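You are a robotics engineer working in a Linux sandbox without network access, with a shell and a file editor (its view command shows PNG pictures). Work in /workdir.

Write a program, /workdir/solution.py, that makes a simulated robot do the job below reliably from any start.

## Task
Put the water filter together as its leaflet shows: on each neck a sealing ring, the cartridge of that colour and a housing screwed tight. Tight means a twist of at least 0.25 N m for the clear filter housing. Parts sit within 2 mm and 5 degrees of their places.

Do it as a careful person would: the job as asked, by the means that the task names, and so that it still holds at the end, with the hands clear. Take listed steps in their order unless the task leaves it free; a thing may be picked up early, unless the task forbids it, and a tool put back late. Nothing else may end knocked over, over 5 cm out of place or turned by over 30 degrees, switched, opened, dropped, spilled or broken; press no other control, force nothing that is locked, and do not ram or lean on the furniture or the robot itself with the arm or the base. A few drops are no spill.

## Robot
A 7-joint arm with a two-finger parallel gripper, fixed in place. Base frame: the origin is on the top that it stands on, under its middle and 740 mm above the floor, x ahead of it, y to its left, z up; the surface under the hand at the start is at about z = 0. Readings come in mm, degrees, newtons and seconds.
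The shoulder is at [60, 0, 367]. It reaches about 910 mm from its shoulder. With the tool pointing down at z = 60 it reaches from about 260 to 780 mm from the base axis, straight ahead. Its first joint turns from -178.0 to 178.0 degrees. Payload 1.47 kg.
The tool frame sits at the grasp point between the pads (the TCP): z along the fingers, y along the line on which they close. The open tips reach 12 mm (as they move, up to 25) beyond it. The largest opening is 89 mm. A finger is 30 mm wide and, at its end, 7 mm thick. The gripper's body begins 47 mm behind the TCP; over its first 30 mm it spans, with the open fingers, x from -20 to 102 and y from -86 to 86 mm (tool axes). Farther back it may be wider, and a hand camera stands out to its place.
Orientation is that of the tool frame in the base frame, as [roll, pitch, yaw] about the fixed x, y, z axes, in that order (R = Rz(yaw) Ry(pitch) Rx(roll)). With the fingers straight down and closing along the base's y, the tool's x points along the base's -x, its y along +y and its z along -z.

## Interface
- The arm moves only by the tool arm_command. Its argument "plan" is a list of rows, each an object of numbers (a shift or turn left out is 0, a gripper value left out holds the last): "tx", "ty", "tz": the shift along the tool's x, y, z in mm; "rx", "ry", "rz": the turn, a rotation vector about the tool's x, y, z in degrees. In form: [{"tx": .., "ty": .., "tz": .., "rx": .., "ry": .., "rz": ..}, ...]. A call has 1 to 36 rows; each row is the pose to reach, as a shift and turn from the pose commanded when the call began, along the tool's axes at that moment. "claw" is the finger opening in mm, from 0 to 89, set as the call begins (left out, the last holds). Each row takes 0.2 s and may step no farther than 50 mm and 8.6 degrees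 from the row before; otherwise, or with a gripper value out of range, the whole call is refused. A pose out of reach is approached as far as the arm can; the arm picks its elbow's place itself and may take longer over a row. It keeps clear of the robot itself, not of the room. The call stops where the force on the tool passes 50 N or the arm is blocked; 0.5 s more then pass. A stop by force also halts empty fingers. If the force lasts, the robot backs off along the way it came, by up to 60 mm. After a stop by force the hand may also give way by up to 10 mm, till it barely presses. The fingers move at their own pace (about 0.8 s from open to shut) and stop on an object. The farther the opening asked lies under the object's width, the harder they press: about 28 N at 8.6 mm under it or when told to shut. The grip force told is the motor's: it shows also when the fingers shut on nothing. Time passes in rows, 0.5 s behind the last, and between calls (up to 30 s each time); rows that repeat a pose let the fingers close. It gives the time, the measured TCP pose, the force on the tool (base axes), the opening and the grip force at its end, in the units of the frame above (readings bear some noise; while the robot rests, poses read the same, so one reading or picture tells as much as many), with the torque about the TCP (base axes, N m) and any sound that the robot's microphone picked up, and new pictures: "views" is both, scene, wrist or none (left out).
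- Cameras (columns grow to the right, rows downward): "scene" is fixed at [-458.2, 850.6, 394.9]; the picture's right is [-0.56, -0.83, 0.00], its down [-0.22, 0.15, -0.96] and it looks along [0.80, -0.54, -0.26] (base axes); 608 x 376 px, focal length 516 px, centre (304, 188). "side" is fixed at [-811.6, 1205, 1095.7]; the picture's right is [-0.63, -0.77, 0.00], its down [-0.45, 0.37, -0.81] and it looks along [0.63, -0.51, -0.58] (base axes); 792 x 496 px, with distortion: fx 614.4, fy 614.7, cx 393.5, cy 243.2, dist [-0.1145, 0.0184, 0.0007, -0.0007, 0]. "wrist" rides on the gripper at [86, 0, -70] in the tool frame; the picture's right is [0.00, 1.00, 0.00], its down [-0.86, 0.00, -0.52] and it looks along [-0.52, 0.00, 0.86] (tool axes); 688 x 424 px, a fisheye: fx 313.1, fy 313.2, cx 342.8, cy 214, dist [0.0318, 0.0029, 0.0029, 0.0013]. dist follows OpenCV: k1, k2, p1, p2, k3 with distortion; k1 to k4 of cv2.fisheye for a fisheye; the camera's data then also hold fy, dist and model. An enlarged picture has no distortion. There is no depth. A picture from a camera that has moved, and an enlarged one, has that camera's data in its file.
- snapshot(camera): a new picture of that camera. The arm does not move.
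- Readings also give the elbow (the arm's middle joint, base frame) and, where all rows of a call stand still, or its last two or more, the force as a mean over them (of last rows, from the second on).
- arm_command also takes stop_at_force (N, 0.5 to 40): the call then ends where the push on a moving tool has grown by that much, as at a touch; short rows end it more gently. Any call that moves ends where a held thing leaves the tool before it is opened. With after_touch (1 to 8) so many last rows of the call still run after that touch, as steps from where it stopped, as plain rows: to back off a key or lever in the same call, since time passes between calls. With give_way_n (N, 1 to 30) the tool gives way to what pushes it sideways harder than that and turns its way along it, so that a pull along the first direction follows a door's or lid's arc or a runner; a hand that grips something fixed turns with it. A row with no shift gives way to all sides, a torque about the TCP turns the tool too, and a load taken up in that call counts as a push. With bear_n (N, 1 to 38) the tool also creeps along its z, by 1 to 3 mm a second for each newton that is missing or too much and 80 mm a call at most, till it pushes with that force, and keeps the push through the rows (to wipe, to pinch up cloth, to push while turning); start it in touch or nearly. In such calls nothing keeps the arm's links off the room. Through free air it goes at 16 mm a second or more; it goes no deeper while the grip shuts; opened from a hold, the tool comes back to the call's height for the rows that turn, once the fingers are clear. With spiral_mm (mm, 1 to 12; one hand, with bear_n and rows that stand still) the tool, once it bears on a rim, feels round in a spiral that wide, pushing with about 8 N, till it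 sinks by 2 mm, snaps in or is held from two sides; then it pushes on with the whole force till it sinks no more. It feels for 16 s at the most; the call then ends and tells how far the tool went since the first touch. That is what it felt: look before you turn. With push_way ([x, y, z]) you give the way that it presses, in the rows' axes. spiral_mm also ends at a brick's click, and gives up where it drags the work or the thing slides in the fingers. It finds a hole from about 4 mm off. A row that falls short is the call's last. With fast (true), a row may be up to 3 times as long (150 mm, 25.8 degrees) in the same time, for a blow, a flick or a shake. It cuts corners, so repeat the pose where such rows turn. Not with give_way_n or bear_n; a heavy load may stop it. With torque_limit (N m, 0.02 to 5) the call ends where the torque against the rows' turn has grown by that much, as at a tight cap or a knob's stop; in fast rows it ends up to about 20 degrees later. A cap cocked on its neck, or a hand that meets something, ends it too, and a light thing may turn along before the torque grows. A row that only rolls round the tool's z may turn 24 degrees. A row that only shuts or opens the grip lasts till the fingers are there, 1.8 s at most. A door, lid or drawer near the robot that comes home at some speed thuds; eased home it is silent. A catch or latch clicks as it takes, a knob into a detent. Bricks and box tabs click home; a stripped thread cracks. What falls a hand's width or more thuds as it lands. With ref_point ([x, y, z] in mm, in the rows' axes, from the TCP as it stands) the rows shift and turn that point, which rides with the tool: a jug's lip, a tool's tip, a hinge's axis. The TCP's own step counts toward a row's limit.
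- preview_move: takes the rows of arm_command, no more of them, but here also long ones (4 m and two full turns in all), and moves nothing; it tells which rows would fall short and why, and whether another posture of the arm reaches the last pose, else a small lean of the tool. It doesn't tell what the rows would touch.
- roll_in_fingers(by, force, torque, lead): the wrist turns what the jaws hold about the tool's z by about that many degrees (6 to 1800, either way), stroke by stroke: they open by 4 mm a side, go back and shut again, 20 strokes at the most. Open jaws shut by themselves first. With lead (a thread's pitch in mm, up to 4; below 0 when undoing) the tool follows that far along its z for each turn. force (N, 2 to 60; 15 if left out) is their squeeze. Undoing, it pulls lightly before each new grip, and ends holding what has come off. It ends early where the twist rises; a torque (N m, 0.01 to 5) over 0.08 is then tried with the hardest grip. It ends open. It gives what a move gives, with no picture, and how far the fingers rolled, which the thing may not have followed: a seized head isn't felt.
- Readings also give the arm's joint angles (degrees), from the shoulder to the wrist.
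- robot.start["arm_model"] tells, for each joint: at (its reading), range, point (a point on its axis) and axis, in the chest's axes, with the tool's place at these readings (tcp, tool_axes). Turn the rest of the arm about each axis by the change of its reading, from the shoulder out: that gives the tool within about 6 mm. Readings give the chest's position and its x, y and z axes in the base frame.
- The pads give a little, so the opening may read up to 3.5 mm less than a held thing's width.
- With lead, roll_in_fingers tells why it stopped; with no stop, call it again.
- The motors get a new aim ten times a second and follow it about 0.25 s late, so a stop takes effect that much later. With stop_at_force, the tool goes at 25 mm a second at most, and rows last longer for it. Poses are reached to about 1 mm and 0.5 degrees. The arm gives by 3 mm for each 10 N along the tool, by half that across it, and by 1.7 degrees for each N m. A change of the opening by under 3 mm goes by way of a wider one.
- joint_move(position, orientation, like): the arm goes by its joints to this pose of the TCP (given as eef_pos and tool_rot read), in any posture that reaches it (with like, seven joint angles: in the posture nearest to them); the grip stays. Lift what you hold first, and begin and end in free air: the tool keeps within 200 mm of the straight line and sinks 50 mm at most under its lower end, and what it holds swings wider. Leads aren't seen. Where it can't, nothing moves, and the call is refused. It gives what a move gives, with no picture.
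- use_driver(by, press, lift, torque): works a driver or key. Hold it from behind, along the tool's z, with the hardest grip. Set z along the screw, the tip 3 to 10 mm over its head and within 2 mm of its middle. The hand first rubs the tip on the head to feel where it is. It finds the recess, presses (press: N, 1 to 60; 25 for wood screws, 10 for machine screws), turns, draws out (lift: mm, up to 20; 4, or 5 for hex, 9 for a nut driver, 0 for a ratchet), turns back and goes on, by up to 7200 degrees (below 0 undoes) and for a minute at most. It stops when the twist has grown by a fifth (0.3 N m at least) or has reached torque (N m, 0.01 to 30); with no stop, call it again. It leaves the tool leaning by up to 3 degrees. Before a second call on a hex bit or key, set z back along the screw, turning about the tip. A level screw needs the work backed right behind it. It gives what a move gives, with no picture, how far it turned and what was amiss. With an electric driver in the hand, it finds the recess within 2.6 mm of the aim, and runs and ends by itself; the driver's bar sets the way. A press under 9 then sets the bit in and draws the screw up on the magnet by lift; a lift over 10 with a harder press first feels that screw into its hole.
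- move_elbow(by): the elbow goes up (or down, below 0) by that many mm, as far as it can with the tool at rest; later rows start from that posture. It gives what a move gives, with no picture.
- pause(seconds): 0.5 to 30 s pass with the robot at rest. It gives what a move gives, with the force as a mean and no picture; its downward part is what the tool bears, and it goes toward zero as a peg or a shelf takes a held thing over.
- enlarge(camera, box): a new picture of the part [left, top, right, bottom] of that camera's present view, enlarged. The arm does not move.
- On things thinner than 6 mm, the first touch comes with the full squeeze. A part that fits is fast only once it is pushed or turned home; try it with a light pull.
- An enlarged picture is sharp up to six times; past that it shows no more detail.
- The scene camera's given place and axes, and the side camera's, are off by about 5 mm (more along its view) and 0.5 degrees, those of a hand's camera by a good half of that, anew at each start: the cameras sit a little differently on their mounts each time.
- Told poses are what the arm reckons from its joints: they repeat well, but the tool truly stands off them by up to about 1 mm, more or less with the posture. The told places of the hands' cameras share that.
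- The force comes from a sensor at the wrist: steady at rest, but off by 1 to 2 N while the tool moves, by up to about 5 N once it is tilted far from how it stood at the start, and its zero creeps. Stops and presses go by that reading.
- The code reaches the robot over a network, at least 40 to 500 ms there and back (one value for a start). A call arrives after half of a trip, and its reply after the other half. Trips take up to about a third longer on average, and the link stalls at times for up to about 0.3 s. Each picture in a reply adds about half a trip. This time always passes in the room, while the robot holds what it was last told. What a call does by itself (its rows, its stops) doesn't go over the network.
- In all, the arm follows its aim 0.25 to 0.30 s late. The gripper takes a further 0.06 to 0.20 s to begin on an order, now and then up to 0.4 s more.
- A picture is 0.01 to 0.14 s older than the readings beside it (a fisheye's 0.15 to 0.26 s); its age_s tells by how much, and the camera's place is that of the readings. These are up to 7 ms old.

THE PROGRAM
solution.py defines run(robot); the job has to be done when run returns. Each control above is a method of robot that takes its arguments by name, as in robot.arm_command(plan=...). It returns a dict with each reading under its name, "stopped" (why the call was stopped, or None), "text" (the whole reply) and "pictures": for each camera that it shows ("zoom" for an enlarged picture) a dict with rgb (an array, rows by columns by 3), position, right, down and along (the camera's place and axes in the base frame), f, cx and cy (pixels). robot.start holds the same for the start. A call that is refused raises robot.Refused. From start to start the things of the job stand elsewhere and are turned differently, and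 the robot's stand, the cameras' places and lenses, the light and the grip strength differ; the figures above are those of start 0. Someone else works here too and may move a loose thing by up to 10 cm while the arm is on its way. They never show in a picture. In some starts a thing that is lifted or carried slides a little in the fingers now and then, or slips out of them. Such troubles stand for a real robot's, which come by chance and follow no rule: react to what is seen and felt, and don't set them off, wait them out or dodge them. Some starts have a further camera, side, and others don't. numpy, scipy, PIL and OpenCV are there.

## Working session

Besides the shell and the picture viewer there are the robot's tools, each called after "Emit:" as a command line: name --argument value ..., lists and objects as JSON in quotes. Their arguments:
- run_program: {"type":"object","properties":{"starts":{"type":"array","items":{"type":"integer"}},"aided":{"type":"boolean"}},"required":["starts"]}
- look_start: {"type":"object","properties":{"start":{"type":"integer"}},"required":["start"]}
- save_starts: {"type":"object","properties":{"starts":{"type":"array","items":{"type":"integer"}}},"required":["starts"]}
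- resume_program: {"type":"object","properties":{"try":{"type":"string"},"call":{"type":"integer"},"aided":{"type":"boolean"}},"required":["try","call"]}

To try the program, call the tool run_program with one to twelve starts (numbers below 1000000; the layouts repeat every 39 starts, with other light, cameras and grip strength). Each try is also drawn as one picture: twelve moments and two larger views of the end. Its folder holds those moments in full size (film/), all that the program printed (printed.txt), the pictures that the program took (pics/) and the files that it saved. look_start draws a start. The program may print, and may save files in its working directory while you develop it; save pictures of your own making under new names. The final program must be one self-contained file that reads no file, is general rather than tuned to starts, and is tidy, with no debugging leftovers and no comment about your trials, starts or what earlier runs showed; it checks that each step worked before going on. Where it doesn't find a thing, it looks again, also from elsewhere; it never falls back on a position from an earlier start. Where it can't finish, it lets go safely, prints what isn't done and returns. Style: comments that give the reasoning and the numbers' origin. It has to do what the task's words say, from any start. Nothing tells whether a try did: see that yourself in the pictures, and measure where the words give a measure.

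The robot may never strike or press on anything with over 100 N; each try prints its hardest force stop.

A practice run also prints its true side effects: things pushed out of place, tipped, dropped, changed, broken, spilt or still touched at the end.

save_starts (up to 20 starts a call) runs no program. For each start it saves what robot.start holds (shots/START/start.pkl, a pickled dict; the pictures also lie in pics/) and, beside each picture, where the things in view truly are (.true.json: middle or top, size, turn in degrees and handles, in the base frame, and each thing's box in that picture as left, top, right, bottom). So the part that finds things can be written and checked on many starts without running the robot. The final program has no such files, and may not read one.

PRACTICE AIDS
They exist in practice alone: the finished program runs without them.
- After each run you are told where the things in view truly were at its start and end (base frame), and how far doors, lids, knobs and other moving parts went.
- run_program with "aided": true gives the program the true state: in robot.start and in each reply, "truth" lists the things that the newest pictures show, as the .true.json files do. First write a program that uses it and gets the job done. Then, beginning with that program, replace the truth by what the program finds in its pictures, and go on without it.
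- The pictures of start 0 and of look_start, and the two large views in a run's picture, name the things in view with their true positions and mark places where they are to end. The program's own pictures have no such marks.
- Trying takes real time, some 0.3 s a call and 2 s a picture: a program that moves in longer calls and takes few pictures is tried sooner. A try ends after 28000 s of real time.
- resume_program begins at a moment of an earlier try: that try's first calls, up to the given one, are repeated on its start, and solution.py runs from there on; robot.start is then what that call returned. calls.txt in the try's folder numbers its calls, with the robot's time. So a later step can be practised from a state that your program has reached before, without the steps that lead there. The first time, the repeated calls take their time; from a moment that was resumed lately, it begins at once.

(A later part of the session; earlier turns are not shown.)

```bash
cd /workdir; cat src/4_sight.py src/6_measure.py
```

```text
# ---------------------------------------------------------------- pictures

class View:
    """One picture with its camera's model; `tool` is the hand's pose for wrist pictures."""

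    def __init__(self, picture, tool=None, opening=None):
        self.rgb = picture["rgb"]
        u, _, v = np.linalg.svd(np.array([picture["right"], picture["down"], picture["along"]], float).T)
        self.told = self.pose = Pose(picture["position"], u @ v)
        self.focal = np.array([picture["f"], picture.get("fy", picture["f"])], float)
        self.centre = np.array([picture["cx"], picture["cy"]], float)
        self.model, self.lens = picture.get("model"), picture.get("dist")
        self.tool, self.opening = tool, opening
        self.size = np.array(self.rgb.shape[1::-1])
        self.gain = np.ones(3)

    def correct(self, mount):
        """Applies the error of the camera's mount, a small pose in the tool frame."""
        self.pose = self.tool @ mount @ self.tool.inverse() @ self.told

    def bend(self, square):
        k = self.lens
        if self.model == "fisheye":
            return 1 + square * (k[0] + square * (k[1] + square * (k[2] + square * k[3])))
        return 1 + square * (k[0] + square * k[1]) if self.model else 1.0

    def pixels(self, points):
        """Where points show; those behind the camera or past the lens's range land far outside."""
        q = self.pose.local(points)
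        across = np.hypot(q[..., :1], q[..., 1:2]) + 1e-9
        angle = np.minimum(np.arctan2(across, q[..., 2:]), 1.5)
        radius = angle if self.model == "fisheye" else np.tan(angle)
        return q[..., :2] / across * radius * self.bend(np.minimum(radius, 1.3) ** 2) * self.focal + self.centre

    def rays(self, pixels):
        q = (np.asarray(pixels, float) - self.centre) / self.focal
        bent = np.linalg.norm(q, axis=-1, keepdims=True) + 1e-9
        radius = bent
        for _ in range(6):
            radius = bent / self.bend(radius ** 2)
        angle = radius if self.model == "fisheye" else np.arctan(radius)
        return np.concatenate([q / bent * np.sin(angle), np.cos(angle)], -1) @ self.pose.rot.T

    def on_level(self, pixels, z):
        rays = self.rays(pixels)
        return self.pose.p + rays * (z - self.pose.p[2]) / np.minimum(rays[..., 2:], -0.05)

    def shows(self, pixels, border=0):
        return ((pixels >= border) & (pixels <= self.size - 1 - border)).all(-1)

    def sample(self, image, pixels):
        """The image's values at the pixels, and 0 outside it."""
        flat = np.asarray(pixels, np.float32).reshape(-1, 2)
        padded = np.zeros((-(-len(flat) // 1024) * 1024, 2), np.float32)
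        padded[:len(flat)] = np.clip(flat, -9, 9999)
        values = cv2.remap(image, padded.reshape(-1, 1024, 2), None, cv2.INTER_LINEAR)
        return values.reshape((-1,) + image.shape[2:])[:len(flat)].reshape(pixels.shape[:-1] + image.shape[2:])

    def scale(self, points):
        """Pixels for each mm at the points."""
        return self.focal[0] / np.linalg.norm(points - self.pose.p, axis=-1)

    def paint(self, mask, points):
        """Clears the mask over a convex body, given by points all along its edges."""
        hull = cv2.convexHull(np.clip(self.pixels(points), -3000, 3000).astype(np.int32))
        cv2.fillConvexPoly(mask, hull, 0.0)

    @cached_property
    def free(self):
        """1 where the picture shows the room, 0 on the fingers and outside the fisheye's circle."""
        mask = np.ones(self.rgb.shape[:2], np.float32)
        if self.model == "fisheye":
            mask *= cv2.circle(np.zeros_like(mask), tuple(self.centre.astype(int)), int(self.focal[0] * 1.08), 1.0, -1)
        if self.tool is not None:
            balls = finger_balls(self.opening)
            for side, radius in itertools.product((-1, 1), set(balls[:, 3])):
                picked = balls[(balls[:, 1] * side > 0) & (balls[:, 3] == radius), :3]
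                corners = picked[:, None] + (radius + 0.5) * grid(*[(-1, 1)] * 3)
                self.paint(mask, self.tool(corners.reshape(-1, 3)))
        return mask

    @cached_property
    def tones(self):
        """Redness, blueness and brightness as logarithms; grey things have neither of the first two."""
        blurred = cv2.GaussianBlur(self.rgb.astype(np.float32), (0, 0), 0.7 if self.model else 1.3)
        r, g, b = np.log(np.moveaxis(blurred * self.gain.astype(np.float32), -1, 0) + 4)
        return np.dstack([r - g, b - g, g])

    @cached_property
    def likeness(self):
        """For each kind of thing, how much each pixel has its colour, from 0 to 1.

        The limits lie between the redness and blueness measured on the things: ring 0.7 and
        -0.15, orange 0.5 and -0.9, wood 0.25 and -0.45, board -0.26 and -0.17, deck -0.13
        and 0.07, the housing's blue -0.45 and 0.4.
        """
        red, blue, light = np.moveaxis(self.tones, -1, 0)
        light = np.exp(light)
        # Grey things take on some of the board's green and the table's brown; dark ones are grainy.
        green, brown, grain = -0.84 * red - 0.54 * blue, 0.54 * red - 0.84 * blue, 2 / light
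        grey = ramp(np.abs(green - 0.02) - grain, 0.18, 0.11) * ramp(np.abs(brown - 0.05) - grain, 0.15, 0.1)
        return {"ring": ramp(red, 0.33, 0.48) * ramp(blue, -0.45, -0.3),
                "housing": np.maximum(ramp(blue - red, 0.33, 0.52), 0.35 * ramp(blue, -0.1, -0.02) * ramp(light, 50, 70)),
                "orange": ramp(red, 0.3, 0.4) * ramp(blue, -0.55, -0.68),
                "white": grey * ramp(light, 65, 115),
                "black": grey * ramp(light, 120, 80),
                "deck": ramp(np.hypot(red + 0.13, blue - 0.07), 0.1, 0.06) * ramp(light, 70, 110)}


def ramp(value, zero, one):
    return np.clip((value - zero) / (one - zero), 0, 1)


# ---------------------------------------------------------------- measuring by edges

def hoop(radius, z, count=40, x=0.0):
    """A level circle: its points and their tangents."""
    points = circle(count)
    return points * radius + (x, 0, z), np.cross(UP, points)


def joined(pieces):
    return tuple(np.vstack(column) for column in zip(*pieces))


def cylinder_outline(eye, radius, low, high, count=20):
    return tuple(column[0] for column in silhouette(eye[None], radius, low, high, count))


def hole_outline(eye, radius, low, high, count=36):
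    """The edge of what can be seen through a round hole: near side on top, far side underneath."""
    points, tangents = hoop(radius, 0.0, count)
    near = points[:, :2] @ eye[:2] > radius ** 2
    points[:, 2] = np.where(near == (eye[2] > 0), high, low)
    return points, tangents


def part_outline(kind, eye):
    if kind == "ring":
        return joined([cylinder_outline(eye, *RING_EDGE), hole_outline(eye, *RING_HOLE)])
    if kind in COLOURS:
        return cylinder_outline(eye, *CARTRIDGE_EDGE)
    # Of the clear tube only the two sides show; its end arcs are the outline's first 40 points.
    sides = tuple(column[40:] for column in cylinder_outline(eye, *TUBE_WALL))
    pieces = [cylinder_outline(eye, *COLLAR), sides, cylinder_outline(eye, *BUTTON, 10)]
    for z, outward in zip(COLLAR_BORE[1:], (-1, 1)):
        if (eye[2] - z) * outward > 0.25 * np.hypot(*eye[:2]):
            pieces.append(hoop(COLLAR_BORE[0], z, 30))
    return joined(pieces)


def base_outline(eye):
    """The labels' borders, and of each neck's rim the edges with something else behind them."""
    pieces = []
    for x in NECK_X:
        for along in (0, 1):
            half = LABEL_HALF[[along, 1 - along]]
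            border = grid(np.linspace(-0.8, 0.8, int(half[0] * 0.6)) * half[0], (-half[1], half[1]), [0])[:, [along, 1 - along, 2]]
            pieces.append((border + (x, LABEL_Y, DECK), np.tile(np.eye(3)[along], (len(border), 1))))
        for radius, side in ((NECK_INNER, 1), (NECK_OUTER, -1)):
            points, tangents = hoop(radius, RIM, 36, x)
            keep = side * (points[:, :2] - (x, 0)) @ unit(eye[:2] - (x, 0)) > 3
            pieces.append((points[keep], tangents[keep]))
    return joined(pieces)


def hidden(eye, points, parts):
    """Which points lie behind one of the parts, seen from the eye."""
    rays = (points[:, None] + unit(eye - points)[:, None] * np.arange(2.0, 170, 5)[:, None]).reshape(-1, 3)
    behind = np.zeros(len(points), bool)
    for part in parts:
        inside = part_distance(rays, part) < 1.5
        if part.kind == "ring":
            inside &= np.hypot(*part.pose.local(rays)[:, :2].T) > RING_HOLE[0] - 1
        behind |= inside.reshape(len(points), -1).any(1)
    return behind


def find_edges(view, points, tangents, reach):
    """The strongest edge within `reach` mm across each outline point: pixels, normals and strengths."""
    pixels, scale = view.pixels(points), view.scale(points)[:, None]
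    along = unit(view.pixels(points + 0.3 * tangents) - pixels)
    normals = along[:, ::-1] * (1, -1)

    def profile(image, middles, offsets):
        line = middles[:, None] + normals[:, None] * offsets[..., None]
        return sum(view.sample(image, line + (along * scale * side)[:, None]) for side in (-0.5, 0, 0.5)) / 3

    # A change of hue counts more than one of brightness, which shadows give too.
    shares = np.linspace(-1, 1, 41)
    change = np.linalg.norm(np.gradient(profile(view.tones, pixels, shares * reach * scale), axis=1) * (1, 1, 0.35), axis=2)
    best = np.argmax(change * (1 - 0.5 * shares ** 2), axis=1)
    strength = change[np.arange(len(points)), best] / (reach * scale[:, 0] / 20)
    pixels = pixels + normals * (shares[best] * reach)[:, None] * scale
    # Logarithms draw an edge toward its dark side, so it is placed halfway between the plain colours.
    offsets = np.linspace(-4, 4, 17)
    colours = profile(view.rgb.astype(np.float32), pixels, offsets[None])
    step = colours[:, -3:].mean(1) - colours[:, :3].mean(1)
    way = np.einsum("mkc,mc->mk", colours - colours[:, :3].mean(1, keepdims=True), step) / ((step ** 2).sum(1, keepdims=True) + 1e-6)
    shift = np.clip((0.5 - np.clip(way, 0, 1).mean(1)) * 8.5, -2.5, 2.5)
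    return pixels + normals * shift[:, None], normals, strength


def fit_edges(views, outline, place, spread, blockers=(), reaches=(4.0, 2.0, 1.0)):
    """Fits the numbers that `place(numbers, view)` turns into a pose, so that the outline lies on edges.

    `spread` tells how far each number may be off 0. Each picture may also shift by some
    0.4 mm, as the arm's reckoning does. Gives the numbers and the share of the outline that fits.
    """
    count, spread = len(spread), np.r_[spread, np.full(3 * len(views), 0.4)]

    def pose_in(x, index):
        numbers = x * spread
        return place(numbers[:count], views[index]).shifted(numbers[count + 3 * index:][:3])

    def misses(x):
        return np.concatenate([((views[index].pixels(pose_in(x, index)(points)) - edges) * normals).sum(1)
                               for index, (points, edges, normals) in enumerate(marks)])

    x = np.zeros(len(spread))
    for reach in reaches:
        marks, weights = [], []
        for index, view in enumerate(views):
            pose = pose_in(x, index)
            points, tangents = outline(pose.local(view.pose.p))
            pixels = view.pixels(pose(points))
            seen = view.shows(pixels, 8) & (view.sample(view.free, pixels) > 0.9) & ~hidden(view.pose.p, pose(points), blockers)
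            points, tangents = points[seen], tangents[seen]
            edges, normals, strength = find_edges(view, pose(points), tangents @ pose.rot.T, reach)
            marks.append((points, edges, normals / view.scale(pose(points))[:, None]))
            weights.append(ramp(strength, 0.006, 0.02))
        weights = np.concatenate(weights or [[]])
        if len(weights) < 15:
            return x[:count] * spread[:count], 0.0
        # Misses beyond a quarter of the reach belong to other edges and count ever less.
        soft = reach / 4
        x = least_squares(lambda x: np.r_[weights * soft / 0.5 * np.arctan(misses(x) / soft), x], x, max_nfev=12).x
    return x[:count] * spread[:count], float((weights * (np.abs(misses(x)) < 0.6)).mean())


def nudge(numbers):
    """Three shifts and a rotation vector as a pose."""
    return Pose(numbers[:3], turn(numbers[3:6]))


def fit_part(views, part, blockers, spread, axes=np.eye(3), reaches=(6.0, 4.0, 2.0, 1.0)):
    """The part with its pose from close-ups, and how well it fits; `spread` limits shifts and turns along `axes`."""
    def place(numbers, _=None):
        axis = turn(axes @ numbers[3:]) @ part.pose.z
        return Pose(part.pose.p + axes @ numbers[:3], swing(part.pose.z, axis) @ part.pose.rot)

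    numbers, quality = fit_edges(views, lambda eye: part_outline(part.kind, eye), place, spread, blockers, reaches)
    return Part(part.kind, place(numbers)), quality


def resting(part, room):
    """The part standing or lying on the floor under it, whichever is nearer to its pose."""
    middle, axis = part.pose.p, part.pose.z
    floor = room.floor(middle)[0]
    if abs(axis[2]) > 0.7:
        return Part(part.kind, Pose.along(np.r_[middle[:2], floor + part.length / 2], UP * np.sign(axis[2])))
    return Part(part.kind, Pose.along(np.r_[middle[:2], floor + part.radius], axis * (1, 1, 0)))


def measure_part(views, part, blockers, room):
    """Fits a roughly known part from several starts, since edges side by side can be mistaken for each other."""
    free, level = (6, 6, 6, 8, 8, 8), (6, 6, 0.7, 1, 1, 8)

    def starts():
        yield resting(part, room), level
        yield part, free
        seed = part.pose((0, 0, -43.0 if part.kind == "housing" else 0.0))
        by_colour = Part(part.kind, search_part(Evidence(views, part.kind, blur=4.0), room, part.kind, seed)[0])
        yield resting(by_colour, room), level
        yield by_colour, free
        for shift in circle(4) * 4:
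            yield Part(part.kind, best[0].pose.shifted(shift)), free

    best = part, 0.0
    for start, spread in starts():
        found, _ = fit_part(views, start, blockers, spread)
        best = max(best, fit_part(views, found, blockers, free, reaches=(2.0, 1.0, 1.0)), key=lambda fit: fit[1])
        if best[1] > 0.85:
            break
    return best


def fit_base(views, base, blockers=()):
    """The base's pose and how well it fits. Edges are only found within some 5 mm, so other starts round about are tried too."""
    best = base, 0.0
    for shift in np.vstack([np.zeros(3), circle(6) * 7]):
        def place(numbers, _=None, start=base.shifted(shift)):
            return start @ nudge(np.r_[numbers[:3], 0, 0, numbers[3]])

        numbers, quality = fit_edges(views, base_outline, place, (4, 4, 0.05, 2), blockers, (6.0, 4.0, 2.0, 1.0))
        best = max(best, (place(numbers), quality), key=lambda fit: fit[1])
        if best[1] > 0.7:
            break
    return best


def fit_mount(views, base, blockers=()):
    """The error of the camera's mount, from pictures of the base taken with the hand turned different ways."""
    def mount(numbers):
        return Pose(CAMERA) @ nudge(numbers) @ Pose(-CAMERA)

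    def moved(numbers):
        return base @ nudge(np.r_[numbers[6:9], 0, 0, numbers[9]])

    def place(numbers, view):
        return view.tool @ mount(numbers).inverse() @ view.tool.inverse() @ moved(numbers)

    numbers, quality = fit_edges(views, base_outline, place, [3.0] * 3 + [0.4] * 3 + [5, 5, 0.5, 2], blockers, (7.0, 5.0, 3.0, 2.0, 1.0))
    return mount(numbers), moved(numbers), quality


def bore_shade(view, part):
    """Which end of a cartridge faces the camera, and how much darker its middle is than smooth shading explains.

    Bores measure 0.13 and more, closed ends under 0.06. None if the end is seen too flat.
    """
    eye = part.pose.local(view.pose.p)
    sign = np.sign(eye[2])
    if abs(eye[2]) - part.length / 2 < 0.3 * np.hypot(*eye[:2]):
        return None
    # The bore's chamfer, from 5 to 8 mm off the axis, is left out.
    radii = np.repeat((1.5, 3.0, 4.5, 8.5, 10.0, 11.5), 24)
    points = np.tile(circle(24), (6, 1)) * radii[:, None]
    light = view.sample(view.tones, view.pixels(part.pose(points + UP * sign * part.length / 2)))[:, 2]
    x, y = points[:, 0], points[:, 1]
    terms = np.c_[radii < 6, np.ones(len(x)), x, y, x * x, x * y, y * y]
    return sign, -np.linalg.lstsq(terms, light, rcond=None)[0][0]


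def read_labels(views, base):
    """The colours of the labels in front of the three necks."""
    face = grid(np.linspace(-15, 15, 9), LABEL_Y + np.linspace(-4, 4, 3), [DECK])
    likeness = [{colour: Evidence(views, colour).share(base(face + (x, 0, 0)), 0).mean() for colour in COLOURS} for x in NECK_X]
    return max(itertools.permutations(COLOURS), key=lambda order: sum(row[colour] for row, colour in zip(likeness, order)))


def upside_down(views, part):
    """Whether a part's axis is to be turned round: a cartridge's bore is at its lower end, a ring has none."""
    if part.kind not in COLOURS:
        return part.kind == "ring" and part.tilt > 90
    shades = filter(None, (bore_shade(view, part) for view in views))
    return sum(sign * np.clip(shade - 0.08, -0.05, 0.1) for sign, shade in shades) > 0
```

```bash
cd /workdir; cat src/5_find.py
```

```text
# ---------------------------------------------------------------- finding things by their colours

def greenness(rgb):
    r, g, b = np.moveaxis(cv2.GaussianBlur(rgb.astype(np.float32), (0, 0), 1.0) + 2, -1, 0)
    # In the dark the grain alone gives any hue.
    return (ramp(np.minimum(g / r, g / b), 1.06, 1.14) * ramp(g, 40, 60)).astype(np.float32)


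def find_board(views, guess=None):
    """Lays the green of all pictures on the board's plane and fits the board's rectangle to it."""
    cell = 5.0
    steps = np.arange(-1000, 1000, cell)
    points = np.c_[grid(steps, steps), np.full(len(steps) ** 2, BOARD_TOP)]
    green, bare = np.zeros(len(points), np.float32), np.zeros(len(points), np.float32)
    for view in views:
        pixels = view.pixels(points)
        r, _, b = np.moveaxis(view.rgb.astype(np.float32) + 2, -1, 0)
        green += view.sample(greenness(view.rgb), pixels)
        # Bare wood tells where the board is not; anything else may be hiding it.
        bare += view.sample(ramp(r / b, 1.7, 2.0), pixels)
    evidence = ((green - bare) / np.maximum(green + bare, 1)).reshape(len(steps), -1)
    inside = np.c_[grid(*(np.linspace(-h + 3, h - 3, int(h / 4)) for h in BOARD_HALF)), np.zeros(92 * 37)]

    def misfit(x):
        cells = (Pose.flat(*x)(inside)[:, :2] - steps[0]) / cell
        return -map_coordinates(evidence, cells.T, order=1).mean()

    if guess is None:
        count, labels, stats, _ = cv2.connectedComponentsWithStats(
            cv2.morphologyEx((evidence > 0.4).astype(np.uint8), cv2.MORPH_CLOSE, np.ones((9, 9), np.uint8)))
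        if count < 2:
            return None
        middle = np.argwhere(labels == 1 + stats[1:, cv2.CC_STAT_AREA].argmax()).mean(0) * cell + steps[0]
        starts = sorted((np.r_[middle, yaw] for yaw in range(0, 180, 10)), key=misfit)[:3]
    else:
        starts = [np.r_[guess.p[:2], guess.yaw]]
    best = min((minimize(misfit, x, method="Nelder-Mead",
                         options={"initial_simplex": x + np.vstack([np.zeros(3), np.diag([50, 50, 8])]),
                                  "xatol": 0.3, "fatol": 1e-4}) for x in starts), key=lambda result: result.fun)
    if best.fun > -0.2:
        return None
    board = Pose.flat(*best.x)
    return board if board.local(AXIS)[1] < 0 else Pose.flat(*best.x + (0, 0, 180))


def white_balance(views, board):
    """Gains that bring the board to its green in white light, which leaves grey things grey."""
    points = board(grid(np.linspace(-350, 350, 30), np.linspace(-130, 130, 12), [BOARD_TOP]))
    greens = [view.sample(view.rgb, view.pixels(points))[view.sample(greenness(view.rgb), view.pixels(points)) > 0.8]
              for view in views]
    return np.array([100.0, 130.0, 109.0]) / np.median(np.vstack(greens), 0)


def silhouette(eyes, radius, low, high, count):
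    """The outline of a cylinder on the z axis as seen from each eye: points and their tangents."""
    facing = np.arctan2(eyes[:, 1:2], eyes[:, :1])
    grazing = np.arccos(np.minimum(radius / np.hypot(eyes[:, :1], eyes[:, 1:2]), 1))
    shares = (np.arange(count) + 0.5) / count * 2 - 1
    angles, heights = [], []
    for z, outward in ((low, -1), (high, 1)):
        # An end that faces the eye adds its far edge, the other end its near edge.
        angles.append(facing + np.where((eyes[:, 2:] - z) * outward > 0, np.pi + shares * (np.pi - grazing), shares * grazing))
        heights.append(np.full(count, z))
    along = max(1, int(count * (high - low) / (3 * radius)))
    for side in (-1, 1):
        angles.append(facing + side * grazing + np.zeros(along))
        heights.append(low + (high - low) * (np.arange(along) + 0.5) / along)
    cos, sin = np.cos(np.hstack(angles)), np.sin(np.hstack(angles))
    tangents = np.dstack([-sin, cos, 0 * cos])
    tangents[:, 2 * count:] = UP
    return np.dstack([radius * cos, radius * sin, np.hstack(heights) + 0 * cos]), tangents


def part_pattern(kind, eyes):
    """Groups of points of a part's frame, each with a weight: above 0 in its colour, below 0 beside it."""
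    radius, length = SIZE[kind]
    if kind == "ring":
        return [(circle(20) * 24, 1.0), (circle(14) * 32, -0.6), (circle(8) * 15, -0.4)]
    if kind == "housing":
        mouth = -length / 2
        collar = np.vstack([circle(12) * 23.5 + UP * (mouth + z) for z in (4, 13)])
        return [(collar, 0.75), (circle(3) * 3 + UP * (length / 2 - 2), 0.2),
                (silhouette(eyes, radius - 8, mouth + 30, length / 2 - 10, 4)[0], 0.5),
                (silhouette(eyes, radius + 5, mouth - 5, length / 2 + 3, 6)[0], -0.6),
                (silhouette(eyes, radius + 5, mouth - 5, COLLAR[2] + 4, 8)[0], -0.6)]
    return [(silhouette(eyes, radius - 4, 4 - length / 2, length / 2 - 4, 6)[0], 1.0),
            (silhouette(eyes, radius + 4, -4 - length / 2, length / 2 + 4, 6)[0], -0.8)]


def base_pattern(_):
    deck = grid(np.linspace(-120, 150, 19), (-26, 30), [DECK])
    beside = np.vstack([grid(np.linspace(-120, 150, 10), (BODY_LOW[1] - 30, BODY_HIGH[1] + 30), [DECK]),
                        grid((BODY_LOW[0] - 25, BODY_HIGH[0] + 25), (-35, -15, 5, 25), [DECK])])
    labels = np.vstack([grid(x + np.linspace(-16, 16, 5), LABEL_Y + np.array([-3, 3]), [DECK]) for x in NECK_X])
    between = grid((-120, -50, -35, 35, 50, 120, 135, 150), (LABEL_Y, 0), [DECK])
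    necks = np.vstack([circle(8) * NECK_OUTER + (x, 0, RIM - 3) for x in NECK_X])
    return [(deck, 0.5), (between, 0.5), (beside, -0.5), (labels, -0.3), (necks, -0.2)]


def leaflet_face(across, up):
    """Points of the leaflet's face, at mm across it and at shares of its height."""
    x, share = grid(across, up).T
    return np.c_[x, share * LEAFLET_RUN, share * LEAFLET_HEIGHT]


def leaflet_pattern(_):
    across, up = np.linspace(-1, 1, 15) * (LEAFLET_HALF - 5), np.linspace(0.3, 0.9, 8)
    inside = np.vstack([leaflet_face(across, [0.02]), leaflet_face(across[[0, -1]], up)])
    beside = np.vstack([leaflet_face(across, [0.0]) - (0, 8, 0), leaflet_face(across[[0, -1]] * 1.05, up)])
    return [(leaflet_face(across, up), 0.4), (inside, 0.6), (beside, -0.6)]


class Evidence:
    """How much of one colour several pictures show at given points."""

    def __init__(self, views, colour, masks=None, blur=0.0):
        self.views = views
        masks = masks or [view.free for view in views]
        self.maps = [np.dstack([view.likeness[colour] * mask, mask]).astype(np.float32) for view, mask in zip(views, masks)]
        if blur:
            self.maps = [cv2.GaussianBlur(image, (0, 0), blur) for image in self.maps]

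    def share(self, points, widen):
        """The share of the pictures that show the colour within `widen` pixels of each point."""
        kernel = cv2.getStructuringElement(cv2.MORPH_ELLIPSE, (2 * widen + 1,) * 2)
        total = sum(view.sample(cv2.dilate(image, kernel), view.pixels(points)) for view, image in zip(self.views, self.maps))
        return total[..., 0] / (total[..., 1] + 0.7)

    def match(self, pattern, places, turns):
        """How well the pattern fits at each of many poses: near 1 at best, near 0 on anything even."""
        totals = 0
        for view, image in zip(self.views, self.maps):
            groups = pattern(np.einsum("nij,ni->nj", turns, view.pose.p - places))
            totals = totals + np.array([view.sample(image, view.pixels(points @ turns.transpose(0, 2, 1) + places[:, None])).mean(1)
                                        for points, _ in groups])
        return np.array([weight for _, weight in groups]) @ (totals[..., 0] / (totals[..., 1] + 0.2))

    def search(self, pattern, start, shift, angle, rounds=7, count=300):
        """The best pose near `start` and its match, by random trials that close in on the best so far."""
        random = np.random.default_rng(0)
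        places, turns, matches = start.p[None], start.rot[None], np.array([-9.0])
        for step in range(rounds):
            size = 0.6 ** step
            parents = random.integers(len(places), size=count * (3 if step == 0 else 1))
            moved = places[parents] + random.normal(size=(len(parents), 3)) * shift * size
            turned = Rotation.from_rotvec(random.normal(size=(len(parents), 3)) * angle * size, degrees=True).as_matrix() @ turns[parents]
            places, turns = np.vstack([places, moved]), np.vstack([turns, turned])
            matches = np.r_[matches, self.match(pattern, moved, turned)]
            best = np.argsort(-matches)[:max(3, 20 - 3 * step)]
            places, turns, matches = places[best], turns[best], matches[best]
        return Pose(places[0], turns[0]), matches[0]


def table_points(board, step, heights):
    return board(grid(*(np.arange(-h, h, step) for h in TABLE_HALF), heights))


def find_base(views, board):
    evidence = Evidence(views, "deck", blur=1.5)
    points = table_points(board, 6.0, [DECK])
    points = points[(evidence.share(points, 1) > 0.55) & (board.local(points)[:, 0] > -450)]
    if len(points) < 100:
        return None
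    middle = np.median(points, 0)
    along = bearing(np.linalg.svd(points - middle, full_matrices=False)[2][0])
    tries = [evidence.search(base_pattern, Pose.flat(*middle[:2], along + flip), (18, 18, 0), (0, 0, 6)) for flip in (0, 180)]
    base, match = max(tries, key=lambda found: found[1])
    return base if match > 0.45 else None


def find_leaflet(views, board):
    """The leaflet stands behind the board and faces it; the pose is at the middle of its lower edge."""
    start = board @ Pose((0, BOARD_HALF[1] + 40, 0))
    leaflet, match = Evidence(views, "white", blur=1.5).search(leaflet_pattern, start, (70, 70, 0), (0, 0, 5), rounds=9)
    return leaflet if match > 0.45 else None


def find_napkin(views, board):
    """The checked napkin is red and white close together; gives its middle and its radius."""
    points = table_points(board, 8.0, [12.0])
    share = np.minimum(*(Evidence(views, colour).share(points, 6) for colour in ("ring", "white")))
    points = points[(share > 0.55) & (np.abs(board.local(points)[:, :2]) > BOARD_HALF - 10).any(1)]
    if len(points) < 60:
        return None
    middle = np.median(points, 0)
    reach = np.linalg.norm(points - middle, axis=1)
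    return middle * (1, 1, 0), float(np.percentile(reach[reach < 160], 97))


def open_mask(view, room):
    """Leaves out what has the parts' colours: walls, the plate, the leaflet, the napkin, necks and labels."""
    mask = view.free.copy()
    if view.model:
        pixels = grid(np.arange(view.size[1]), np.arange(view.size[0]))[:, ::-1]
        mask *= (np.abs(room.board.local(view.on_level(pixels, 0))[:, :2]) < TABLE_HALF).all(1).reshape(mask.shape)
    view.paint(mask, grid(*(np.linspace(low - 8, high + 8, 6) for low, high in zip(PLATE_LOW, PLATE_HIGH))))
    if room.leaflet is not None:
        across = np.linspace(-1, 1, 12) * (LEAFLET_HALF + 4)
        view.paint(mask, room.leaflet(grid(across, (0, LEAFLET_DEPTH), [0])))
        for low in np.arange(0, 1, 0.25):
            view.paint(mask, room.leaflet(leaflet_face(across, [low, low + 0.26])))
    if room.napkin is not None:
        view.paint(mask, room.napkin[0] + circle(16) * room.napkin[1] * 0.7)
    for x in NECK_X:
        view.paint(mask, room.base(circle(12) * NECK_OUTER + (x, 0, RIM - 3)))
        view.paint(mask, room.base(grid(x + LABEL_HALF[0] * np.array([-1, 1]), LABEL_Y + LABEL_HALF[1] * np.array([-1, 1]), [DECK])))
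    return mask


def find_parts(views, masks, room, kind, wanted):
    """Up to `wanted` parts of a kind, in any pose, the clearest first."""
    evidence = Evidence(views, kind, masks, blur=1.0)
    points = table_points(room.board, 8.0, np.arange(6.0, 80, 12))
    points = points[(room.support_distance(points) > 0) & (room.fixture_distance(points) > 0)]
    shares = evidence.share(points, 4)
    points, shares = points[shares > 0.45], shares[shares > 0.45]
    found = []
    for _ in range(wanted + 6):
        if len(points) == 0 or sum(match > 0.6 for _, match in found) >= wanted:
            break
        # Among equally good points, the middle of the biggest cluster is the likeliest part.
        top = np.argsort(-shares)[:400]
        crowd = (np.linalg.norm(points[top, None] - points[top], axis=2) < 30).sum(1)
        seed = points[top[np.argmax(shares[top] * np.minimum(crowd, 40))]]
        pose, match = search_part(evidence, room, kind, seed)
        if abs(room.support_distance(Part(kind, pose).outline_points()).min()) > 14:
            match = 0.0
        if match > 0.35 and all(np.linalg.norm(pose.p - other.pose.p) > 25 for other, _ in found):
            found.append((Part(kind, pose), match))
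        keep = (np.linalg.norm(points - seed, axis=1) > 30) & (part_distance(points, Part(kind, pose)) > (25 if match > 0.35 else 0))
        points, shares = points[keep], shares[keep]
    return sorted(found, key=lambda item: -item[1])[:wanted]


def search_part(evidence, room, kind, seed):
    """The best pose of a part near a point of its colour: standing, lying or anything between."""
    radius, length = SIZE[kind]
    # The colour of a housing is at its collar, so its pose is searched about that.
    anchor = UP * (-43.0 if kind == "housing" else 0.0)

    def pattern(eyes):
        return [(points - anchor, weight) for points, weight in part_pattern(kind, eyes + anchor)]

    floor = room.floor(seed)[0]
    standing = Pose(np.r_[seed[:2], floor + length / 2] + anchor)
    lying = Pose.along(np.r_[seed[:2], floor + radius], heading(0))
    tries = [evidence.search(pattern, standing, (16, 16, 4), 0.0, rounds=4, count=80),
             evidence.search(pattern, lying, (14, 14, 2), (0, 0, 120), rounds=5, count=150)]
    if kind == "housing":
        other_way = Pose(tries[1][0].p, turn(UP * 180) @ tries[1][0].rot)
        tries.append(evidence.search(pattern, other_way, (3, 3, 1), (0, 0, 8), rounds=3, count=60))
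    pose, match = max(tries, key=lambda found: found[1])
    tries = [evidence.search(pattern, pose, 3.0, 4.0, rounds=4, count=80)]
    if match < 0.6:
        tries.append(evidence.search(pattern, Pose(seed), 14.0, 70.0, rounds=8, count=200))
    pose, match = max(tries, key=lambda found: found[1])
    return Pose.along(pose(-anchor), pose.z), match
```

```bash
cd /workdir; grep -v "joint_move\|pic \|find_leaf\|find_nap\|find_base" runs/037_start83/log.txt | awk '$1>=156 && $1<=260' | grep "ring\|claw\|feel" | cut -c1-200 | head -24; echo; grep -h -A1 "feel (P\[.* \(2[0-9]\|3[0-9]\)\.[0-9]*\]" runs/03[2347]*/log.txt | grep "claw (0" | cut -c1-120; echo; grep -B14 "no way to grip" runs/034_start55/log.txt | grep -v "joint_move\|pic " | cut -c1-190 | head -30
```

```text
 156   229  415   claw (24.00) -> None | P[397.7 -48.3  25.1]/y-90.0/l0 w24.0 F [-0.3  0.9  0.7] J [-34.  28.  15. 148. -52.   9. 121.] None
 156   229  415  !take Trouble('the fingers missed the ring')
 156   229  415 !fit Trouble('the fingers missed the ring')
 161   237  422  claw (89.00) -> None | P[ 361.6 -306.5  315.3]/y-45.4/l5 w89.0 F [ 0.1  0.6 -0.1] J [-66. -11.  19. 131.   4.  54.  -4.] None
 216   320  556  find_parts  -> ((ring@[483.4 -41.5   2.5]/[ 0. -4. 57.], 0.81), (ring@[ 529.9 -373.8   20.9]/[ 1.  2. 57.], 0.80), (ring@[ 415.8 -218.1   41.7]/[-2.  2. 57.], 0.57))
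 216   320  560 >fit (ring, 2)
 216   320  560  >examine (ring@[ 529.9 -373.8   20.9]/[ 1.  2. 57.])
 222   336  580   measure_part (ring@[ 529.1 -374.1   22.1]/[ 0. -0. 57.], 1.00)
 222   336  580  >take (ring@[ 529.1 -374.1   22.1]/[ 0. -0. 57.])
 223   338  582   claw (24.00) -> None | P[ 528.5 -366.9  145.5]/y-83.3/l0 w23.7 F [0.3 0.5 0.5] J [-22.  38. -19.  96.  16.  48.  35.] None
 226   340  587   fit_part  -> (ring@[ 528.9 -374.    22.1]/[ 0. -0. 57.], 1.00)
 228   347  594   feel (P[ 507.6 -373.9   44.2]/y-90.0/l0) -> False | P[ 507.5 -373.5   45.2]/y-90.1/l0 w23.7 F [0.2 1.2 2.5] J [-25.  48. -17.  98.  21.  36.  37.] None
 229   348  598   claw (0.00) -> None | P[ 508.  -373.7   45.2]/y-90.1/l0 w11.2 F [1.3 1.6 2.7] J [-25.  48. -17.  98.  21.  36.  37.] None
 232   355  619    fit_part  -> (ring@[ 243.7 -218.3   78. ]/[ 0. -1. 57.], 1.00)
 232   355  619    held ring@[  0.  -21.3  23. ]/[  0.   0. -57.] => ring@[  0.7 -21.8  22.9]/[ -1.   0. -57.]
 235   360  630   feel (P[ 265.1 -224.6   77.1]/y75.0/l1) -> True | P[ 265.7 -225.    81.4]/y75.0/l1 w11.2 F [-0.2  1.   1.4] J [ -58.    8.    8.  162.  -10.   10. -115.] stopped in row 11: the force
 237   363  638   feel (P[ 265.1 -224.6   77.1]/y75.0/l1) -> True | P[ 264.7 -224.8   81.3]/y75.1/l1 w11.2 F [-0.1  0.7  0.6] J [ -58.    7.    9.  163.   -8.   10. -117.] stopped in row 8: the force 
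 238   365  642    claw (24.00) -> None | P[ 264.6 -224.7   81.2]/y75.1/l1 w24.3 F [-0.1  0.4  0.2] J [ -58.    7.    9.  163.   -8.    9. -117.] None
 240   367  644   release  -> ring@[ 243.9 -218.8   58.2]/[-0. -0. 57.]
 240   367  644  place  -> ring@[ 243.9 -218.8   58.2]/[-0. -0. 57.]
 240   367  644  >sits_home (ring@[ 243.9 -218.8   58.2]/[-0. -0. 57.], 2)
 241   367  646   fit_part  -> (ring@[ 244.2 -218.8   49.7]/[-10.   0.  56.], 1.00)
 241   367  646  >examine (ring@[ 243.9 -218.8   58.2]/[-0. -0. 57.])
 247   376  661   measure_part (ring@[ 244.5 -218.7   49.8]/[-10.   0.  56.], 0.89)

 193   296  460   claw (0.00) -> None | P[  61.8 -447.5   33. ]/y97.2/l15 w31.9 F [-0.2 -0.2 -0.1] J [-77.  38. -16. 118
 216   336  513   claw (0.00) -> None | P[ -30.6 -483.8   30.2]/y59.1/l35 w31.3 F [0.5 0.4 0.2] J [ -60.   51.  -34.  14
 239   369  557   claw (0.00) -> None | P[ -42.6 -503.4   71. ]/y-146.4/l0 w31.6 F [0.4 0.3 0.3] J [-89.  34. -12. 118. 
 354   643  990   claw (0.00) -> None | P[ 558.2 -100.2   87.4]/y-56.5/l0 w48.0 F [0.2 0.6 0.2] J [ 16.  34. -27. 118.  
 408   814 1297   claw (0.00) -> None | P[ 615.7 -192.1   99.8]/y-64.0/l0 w48.7 F [ 0.8  0.6 -0.3] J [  0.  43. -22.  98
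  93   144  248   claw (0.00) -> None | P[ 510.2 -373.1   46.3]/y-89.9/l0 w11.1 F [1.5 0.3 2.6] J [-24.  48. -17.  98.  
 188   320  534   claw (0.00) -> None | P[664.1 -89.7  89.3]/y-53.6/l0 w48.1 F [0.1 0.  0.3] J [  1.  46. -11.  92.  12.
 238   493  829   claw (0.00) -> None | P[ 618.7 -425.2  101.2]/y-82.5/l0 w47.5 F [-0.1  0.   0.1] J [-23.  69. -31.  52
 284   664 1125   claw (0.00) -> None | P[ 749.  -462.1   33.2]/y-27.8/l45 w50.8 F [-0.3  0.5  0.2] J [-31.  89.  -4.  4
 325   738 1244   claw (0.00) -> None | P[ 398.4 -362.1   99.8]/y-91.9/l0 w48.9 F [-0.1  0.6  0.2] J [-11.  34. -36. 121
 161   249  435   claw (0.00) -> None | P[443.3 -87.   45.3]/y-45.2/l0 w11.2 F [-0.1 -0.6  0.6] J [-11.  25.  -1. 143.  
 195   303  537   claw (0.00) -> None | P[269.8 252.5  25.1]/y-45.0/l0 w11.2 F [-0.3  0.   0.5] J [ 49.  24.   0. 155.  
 497  1056 1972   claw (0.00) -> None | P[ 611.4 -134.    33.4]/y136.4/l1 w47.2 F [ 0.4 -0.6  1. ] J [ -38.   51.   26. 
 516  1087 2016   claw (0.00) -> None | P[ 572.  -140.6   31. ]/y-14.7/l38 w47.2 F [-1.  -0.5  1.8] J [-17.  48.   2. 13
 535  1119 2062   claw (0.00) -> None | P[ 567.1 -146.8   87.7]/y-61.1/l0 w47.2 F [ 0.6 -0.1  0.9] J [  8.  36. -24. 114
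 420   668  925   claw (0.00) -> None | P[  86.7 -333.9   37.6]/y-45.2/l0 w11.2 F [ 0.4 -1.   0.8] J [-70.  22.  -8. 153
 514   844 1189   claw (0.00) -> None | P[  63.9 -357.    37. ]/y134.9/l0 w11.2 F [ 0.4 -0.7  0.3] J [-60.  26. -21. 147
 177   280  403   claw (0.00) -> None | P[ -17.2 -506.3   30.5]/y68.1/l1 w31.2 F [0.1 0.  0.2] J [-118.   42.   18.  115
 200   320  446   claw (0.00) -> None | P[ -27.3 -478.2   29.6]/y90.6/l35 w31.2 F [0.3 0.1 0.6] J [-130.   49.   27.  14
 240   393  536   claw (0.00) -> None | P[ 276.4 -331.3   83.1]/y-71.5/l0 w31.6 F [-0.1  0.   0.6] J [-72.  18.  14. 144
 325   622  864   claw (0.00) -> None | P[ 642.8 -279.2  100.2]/y-70.3/l0 w48.8 F [0.  0.  0.6] J [-11.  53. -21.  79.  
 382   817 1137   claw (0.00) -> None | P[ 733.5 -450.2   32.5]/y-30.2/l30 w50.8 F [0.5 0.3 0.7] J [-34.  85.  -1.  40. 
 123   201  351   claw (0.00) -> None | P[ 413.4 -117.6   45.3]/y-45.1/l0 w11.2 F [ 0.3 -0.1  0.3] J [-18.  23.  -0. 148
 229   385  587   claw (0.00) -> None | P[ 177.9 -392.6   83.2]/y-118.5/l0 w31.6 F [ 0.1  0.  -0.1] J [-58.  20. -13. 14
 153   243  358   claw (0.00) -> None | P[ 250.7 -374.2   44.5]/y-90.1/l0 w11.1 F [-0.3 -0.5  0.6] J [-60.  28.  -2. 138
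 275   446  610   claw (0.00) -> None | P[-249.2 -424.3   82.6]/y-171.1/l0 w31.6 F [-0.2 -0.5  1. ] J [-114.   34.  -12.
 121   187  308   claw (0.00) -> None | P[-107.9 -253.    31.2]/y175.6/l25 w31.2 F [-0.1  0.   0.3] J [-97.  30. -32. 14
 194   310  458   claw (0.00) -> None | P[-153.5 -205.2   29.8]/y-120.7/l15 w31.2 F [ 0.1 -0.2  0. ] J [-120.   23.  -12
 219   350  501   claw (0.00) -> None | P[-148.2 -255.2   30.6]/y30.0/l35 w31.2 F [ 0.4 -0.1  0.1] J [-120.   23.   -2. 
 527   929 1249   claw (0.00) -> None | P[655.6  -9.7  32. ]/y-84.2/l47 w48.0 F [ 0.1 -0.5  1.2] J [ 52.  78. -52.  88. 
 603  1153 1594   claw (0.00) -> None | P[ 715.3 -472.7   33.6]/y130.5/l30 w47.2 F [ 0.  -0.3  0.9] J [ -41.   86.   16.
 195   384  536   claw (0.00) -> None | P[ 360.  -411.3   83.9]/y-98.7/l0 w32.0 F [-0.5  0.3 -0.4] J [-44.  32.  -9. 119
 312   693  930   claw (0.00) -> None | P[ 631.7 -307.8  100.3]/y-73.2/l0 w47.9 F [-0.7 -0.2  0. ] J [ -5.  58. -35.  77
 377   913 1244   claw (0.00) -> None | P[ 418.9 -365.6   99.5]/y-90.5/l0 w48.5 F [-0.9 -0.5 -0.4] J [-15.  34. -31. 118
 129   209  378   claw (0.00) -> None | P[ 118.8 -398.9   83.2]/y-126.6/l0 w32.0 F [0.4 0.1 0.4] J [-73.  19.  -8. 142. 
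 321   731 1266   claw (0.00) -> None | P[ 654.4 -516.7   33.6]/y102.6/l30 w48.8 F [-0.1 -0.8  0.7] J [ -31.   83.  -16.
  59    86  141   claw (0.00) -> None | P[386.  123.1  45.3]/y-45.0/l0 w11.1 F [-0.1  0.2 -0.4] J [ 45.  23. -17. 150.  
  82   123  214   claw (0.00) -> None | P[453.3  55.   45.5]/y-45.1/l0 w11.1 F [ 0.1  0.1 -0.3] J [ 24.  26. -12. 142.  
 191   307  545   claw (0.00) -> None | P[  50.5 -420.7   31.8]/y-128.2/l25 w31.5 F [-0.4 -0.6 -0.1] J [-91.  39.  -6. 1
 502  1008 1828   claw (0.00) -> None | P[685.7  29.   87.6]/y-42.5/l0 w48.7 F [ 0.2  0.  -0.3] J [ 12.  49. -12.  87.  
 105   147  284   claw (0.00) -> None | P[ 259.5 -280.2   45.6]/y-90.0/l0 w10.8 F [-0.3  0.1  0.3] J [-53.  20.  -1. 153
 143   195  395   claw (0.00) -> None | P[ 302.7 -375.1   45.9]/y-89.8/l0 w10.8 F [-0.5 -0.3  0.7] J [-50.  30.  -6. 132
 277   390  794   claw (0.00) -> None | P[  45.  -404.4   84. ]/y-137.0/l0 w31.5 F [-0.3 -0.9  1.4] J [-81.  19. -10. 14
 532  1033 2035   claw (0.00) -> None | P[ 450.7 -520.1   34.5]/y104.7/l1 w47.2 F [-0.2 -0.3 -0.2] J [ -72.   64.   28. 
 219   329  616   claw (0.00) -> None | P[ -86.6 -229.3   71.6]/y-47.5/l0 w31.2 F [0.5 0.5 0.3] J [ -78.   34.  -58.  14
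 252   380  719   claw (0.00) -> None | P[ 459.9 -314.9   99.7]/y-83.4/l0 w48.5 F [0.2 0.4 0.1] J [-28.  30. -10. 119.  
 308   548 1019   claw (0.00) -> None | P[566.  -93.6  88.2]/y-55.3/l0 w48.5 F [0.3 0.4 0.4] J [ 13.  34. -23. 117.  24.
 364   723 1329   claw (0.00) -> None | P[ 661.9 -514.4   33.5]/y81.5/l31 w51.7 F [-0.2  0.6  0.8] J [ -31.   83.  -14. 
 144   240  482   claw (0.00) -> None | P[447.9 -82.8  45.4]/y-45.0/l0 w11.2 F [0.  0.1 0.7] J [-10.  25.  -2. 143.   2.
 211   361  712   claw (0.00) -> None | P[ 194.7 -673.8   25.1]/y150.1/l0 w11.2 F [0.4 0.2 2.3] J [-70.  71. -16.  58.  
 155   228  414   claw (0.00) -> None | P[397.6 -48.3  25. ]/y-90.0/l0 w0.0 F [-0.1  0.7  0.7] J [-34.  28.  15. 148. -5
 229   348  598   claw (0.00) -> None | P[ 508.  -373.7   45.2]/y-90.1/l0 w11.2 F [1.3 1.6 2.7] J [-25.  48. -17.  98.  
 281   439  753   claw (0.00) -> None | P[504.3 -41.5  25.2]/y89.8/l0 w11.2 F [0.2 0.4 1. ] J [-14.  34.   7. 131. -13. 
 318   502  852   claw (0.00) -> None | P[  70.2 -484.9   30.2]/y90.2/l1 w31.4 F [-0.2  0.6  0.4] J [-108.   39.   17.  
 339   539  901   claw (0.00) -> None | P[  25.5 -479.5   30.3]/y104.8/l35 w31.4 F [0.3 0.8 0.3] J [-65.  39. -27. 130. 
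 389   624 1037   claw (0.00) -> None | P[ 277.6 -330.8   82.9]/y-71.7/l0 w31.7 F [0.4 1.1 0.6] J [-72.  18.  13. 144. -
 440   710 1179   claw (0.00) -> None | P[ 609.  -197.    99.6]/y-64.7/l0 w48.0 F [-0.8  0.4  0.4] J [ -4.  41. -18. 100
 496   886 1485   claw (0.00) -> None | P[ 643.8 -279.3   99.5]/y-70.6/l0 w48.6 F [-0.3  0.8  0.6] J [ -1.  58. -35.  78
 561  1082 1800   claw (0.00) -> None | P[ 744.4 -455.6   34.6]/y-30.8/l44 w47.4 F [ 1.4  0.1 -0.4] J [-38.  85.   7.  5
 607  1160 1925   claw (0.00) -> None | P[ 393.3 -363.2  100.6]/y-92.2/l0 w48.6 F [1.5 1.4 2.6] J [-38.  27.  -9. 123.  
 142   209  418   claw (0.00) -> None | P[ 410.9 -117.4   45.1]/y-45.1/l0 w10.9 F [ 0.2 -0.3  0.3] J [-18.  23.  -0. 148
 235   347  716   claw (0.00) -> None | P[ -37.9 -377.1   83.4]/y-149.7/l0 w32.0 F [-0.3 -0.7  0.6] J [-92.  17. -11. 14
 204   286  544   claw (0.00) -> None | P[375.1 -18.5  45.6]/y-45.1/l0 w11.2 F [-0.3  0.3 -0.3] J [ -1.  18.  -1. 158.  
```

```bash
cd /workdir; f=$(grep -l "no way to grip" runs/03[2347]*/log.txt); echo $f; grep -B22 -A1 "no way to grip" $f | grep -v "joint_move\|pic " | cut -c1-190 | head -30; grep -v "joint_move\|pic " $f | grep -A60 "no way to grip" | grep "white" | cut -c1-170 | head
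```

```text
runs/032_start59/log.txt
 134   194  318  sits_home  -> True
 134   194  318 >fit (white, 0)
 134   194  318  >examine (white@[  70.9 -474.5   22.4]/[  9. -56.   4.])
 136   199  323   travel  -> P[  88.1 -443.1  142.1]/y61.3/l20 | P[  88.7 -443.1  142.5]/y61.6/l20 w45.3 F [0.4 0.4 0.3] J [  20.  -36. -106.  140.  -85.   42.  -83.] None
 143   207  334   travel  -> P[  70.3 -445.6  143.9]/y-88.7/l10 | P[  69.9 -445.2  144.5]/y-88.7/l10 w45.3 F [-0.2  0.6  0.1] J [-86.  10.  -3. 143.   1.  17.  -1.] None
 144   207  339   measure_part (white@[  67.  -473.9   16.7]/[-6. 57. -1.], 0.81)
 144   207  339   bore_shade  -> (1.00, 0.12)
 144   207  339   bore_shade  -> None
 144   207  339  >take (white@[  67.  -473.9   16.7]/[  6. -57.   1.])
 144   207  339   travel  -> None | P[  69.9 -445.2  144.5]/y-88.7/l10 w45.3 F [-0.2  0.6  0.1] J [-86.  10.  -3. 143.   1.  17.  -1.] None
 144   207  339  take  -> False
 144   207  339  >take (white@[  67.  -473.9   16.7]/[  6. -57.   1.])
 144   207  343   travel  -> None | P[  69.9 -445.2  144.5]/y-88.7/l10 w45.3 F [-0.2  0.6  0.1] J [-86.  10.  -3. 143.   1.  17.  -1.] None
 144   207  343  take  -> False
 144   207  343  >take (white@[  67.  -473.9   16.7]/[  6. -57.   1.])
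 144   207  348   travel  -> None | P[  69.9 -445.2  144.5]/y-88.7/l10 w45.3 F [-0.2  0.6  0.1] J [-86.  10.  -3. 143.   1.  17.  -1.] None
 144   207  348  take  -> False
 144   207  348 !fit Trouble('there is no way to grip the white cartridge')
 144   207  348 >let_go ()
 144   207  348 !fit Trouble('there is no way to grip the white cartridge')
 179   260  420  find_parts  -> ((white@[  70.7 -475.2   21.6]/[  8. -57.   2.], 0.70))
 179   260  421 >fit (white, 0)
 179   260  421  >examine (white@[  70.7 -475.2   21.6]/[  8. -57.   2.])
 186   280  442   measure_part (white@[  66.4 -474.1   15.8]/[  5. -57.   0.], 0.89)
 186   280  442  >take (white@[  66.4 -474.1   15.8]/[  5. -57.   0.])
 187   282  443  >take (white@[  66.4 -474.1   15.8]/[  5. -57.   0.])
 190   290  453   fit_part  -> (white@[  66.6 -473.7   15.9]/[  5. -57.   0.], 0.95)
 196   304  474   fit_part  -> (white@[ -41.1 -502.2   35.4]/[30. 49.  1.], 1.00)
 196   304  474   held white@[-29.5   0.   11.4]/[-56.  -0. -12.] => white@[-31.2  -0.5  11.3]/[-56.  -1. -13.]
```

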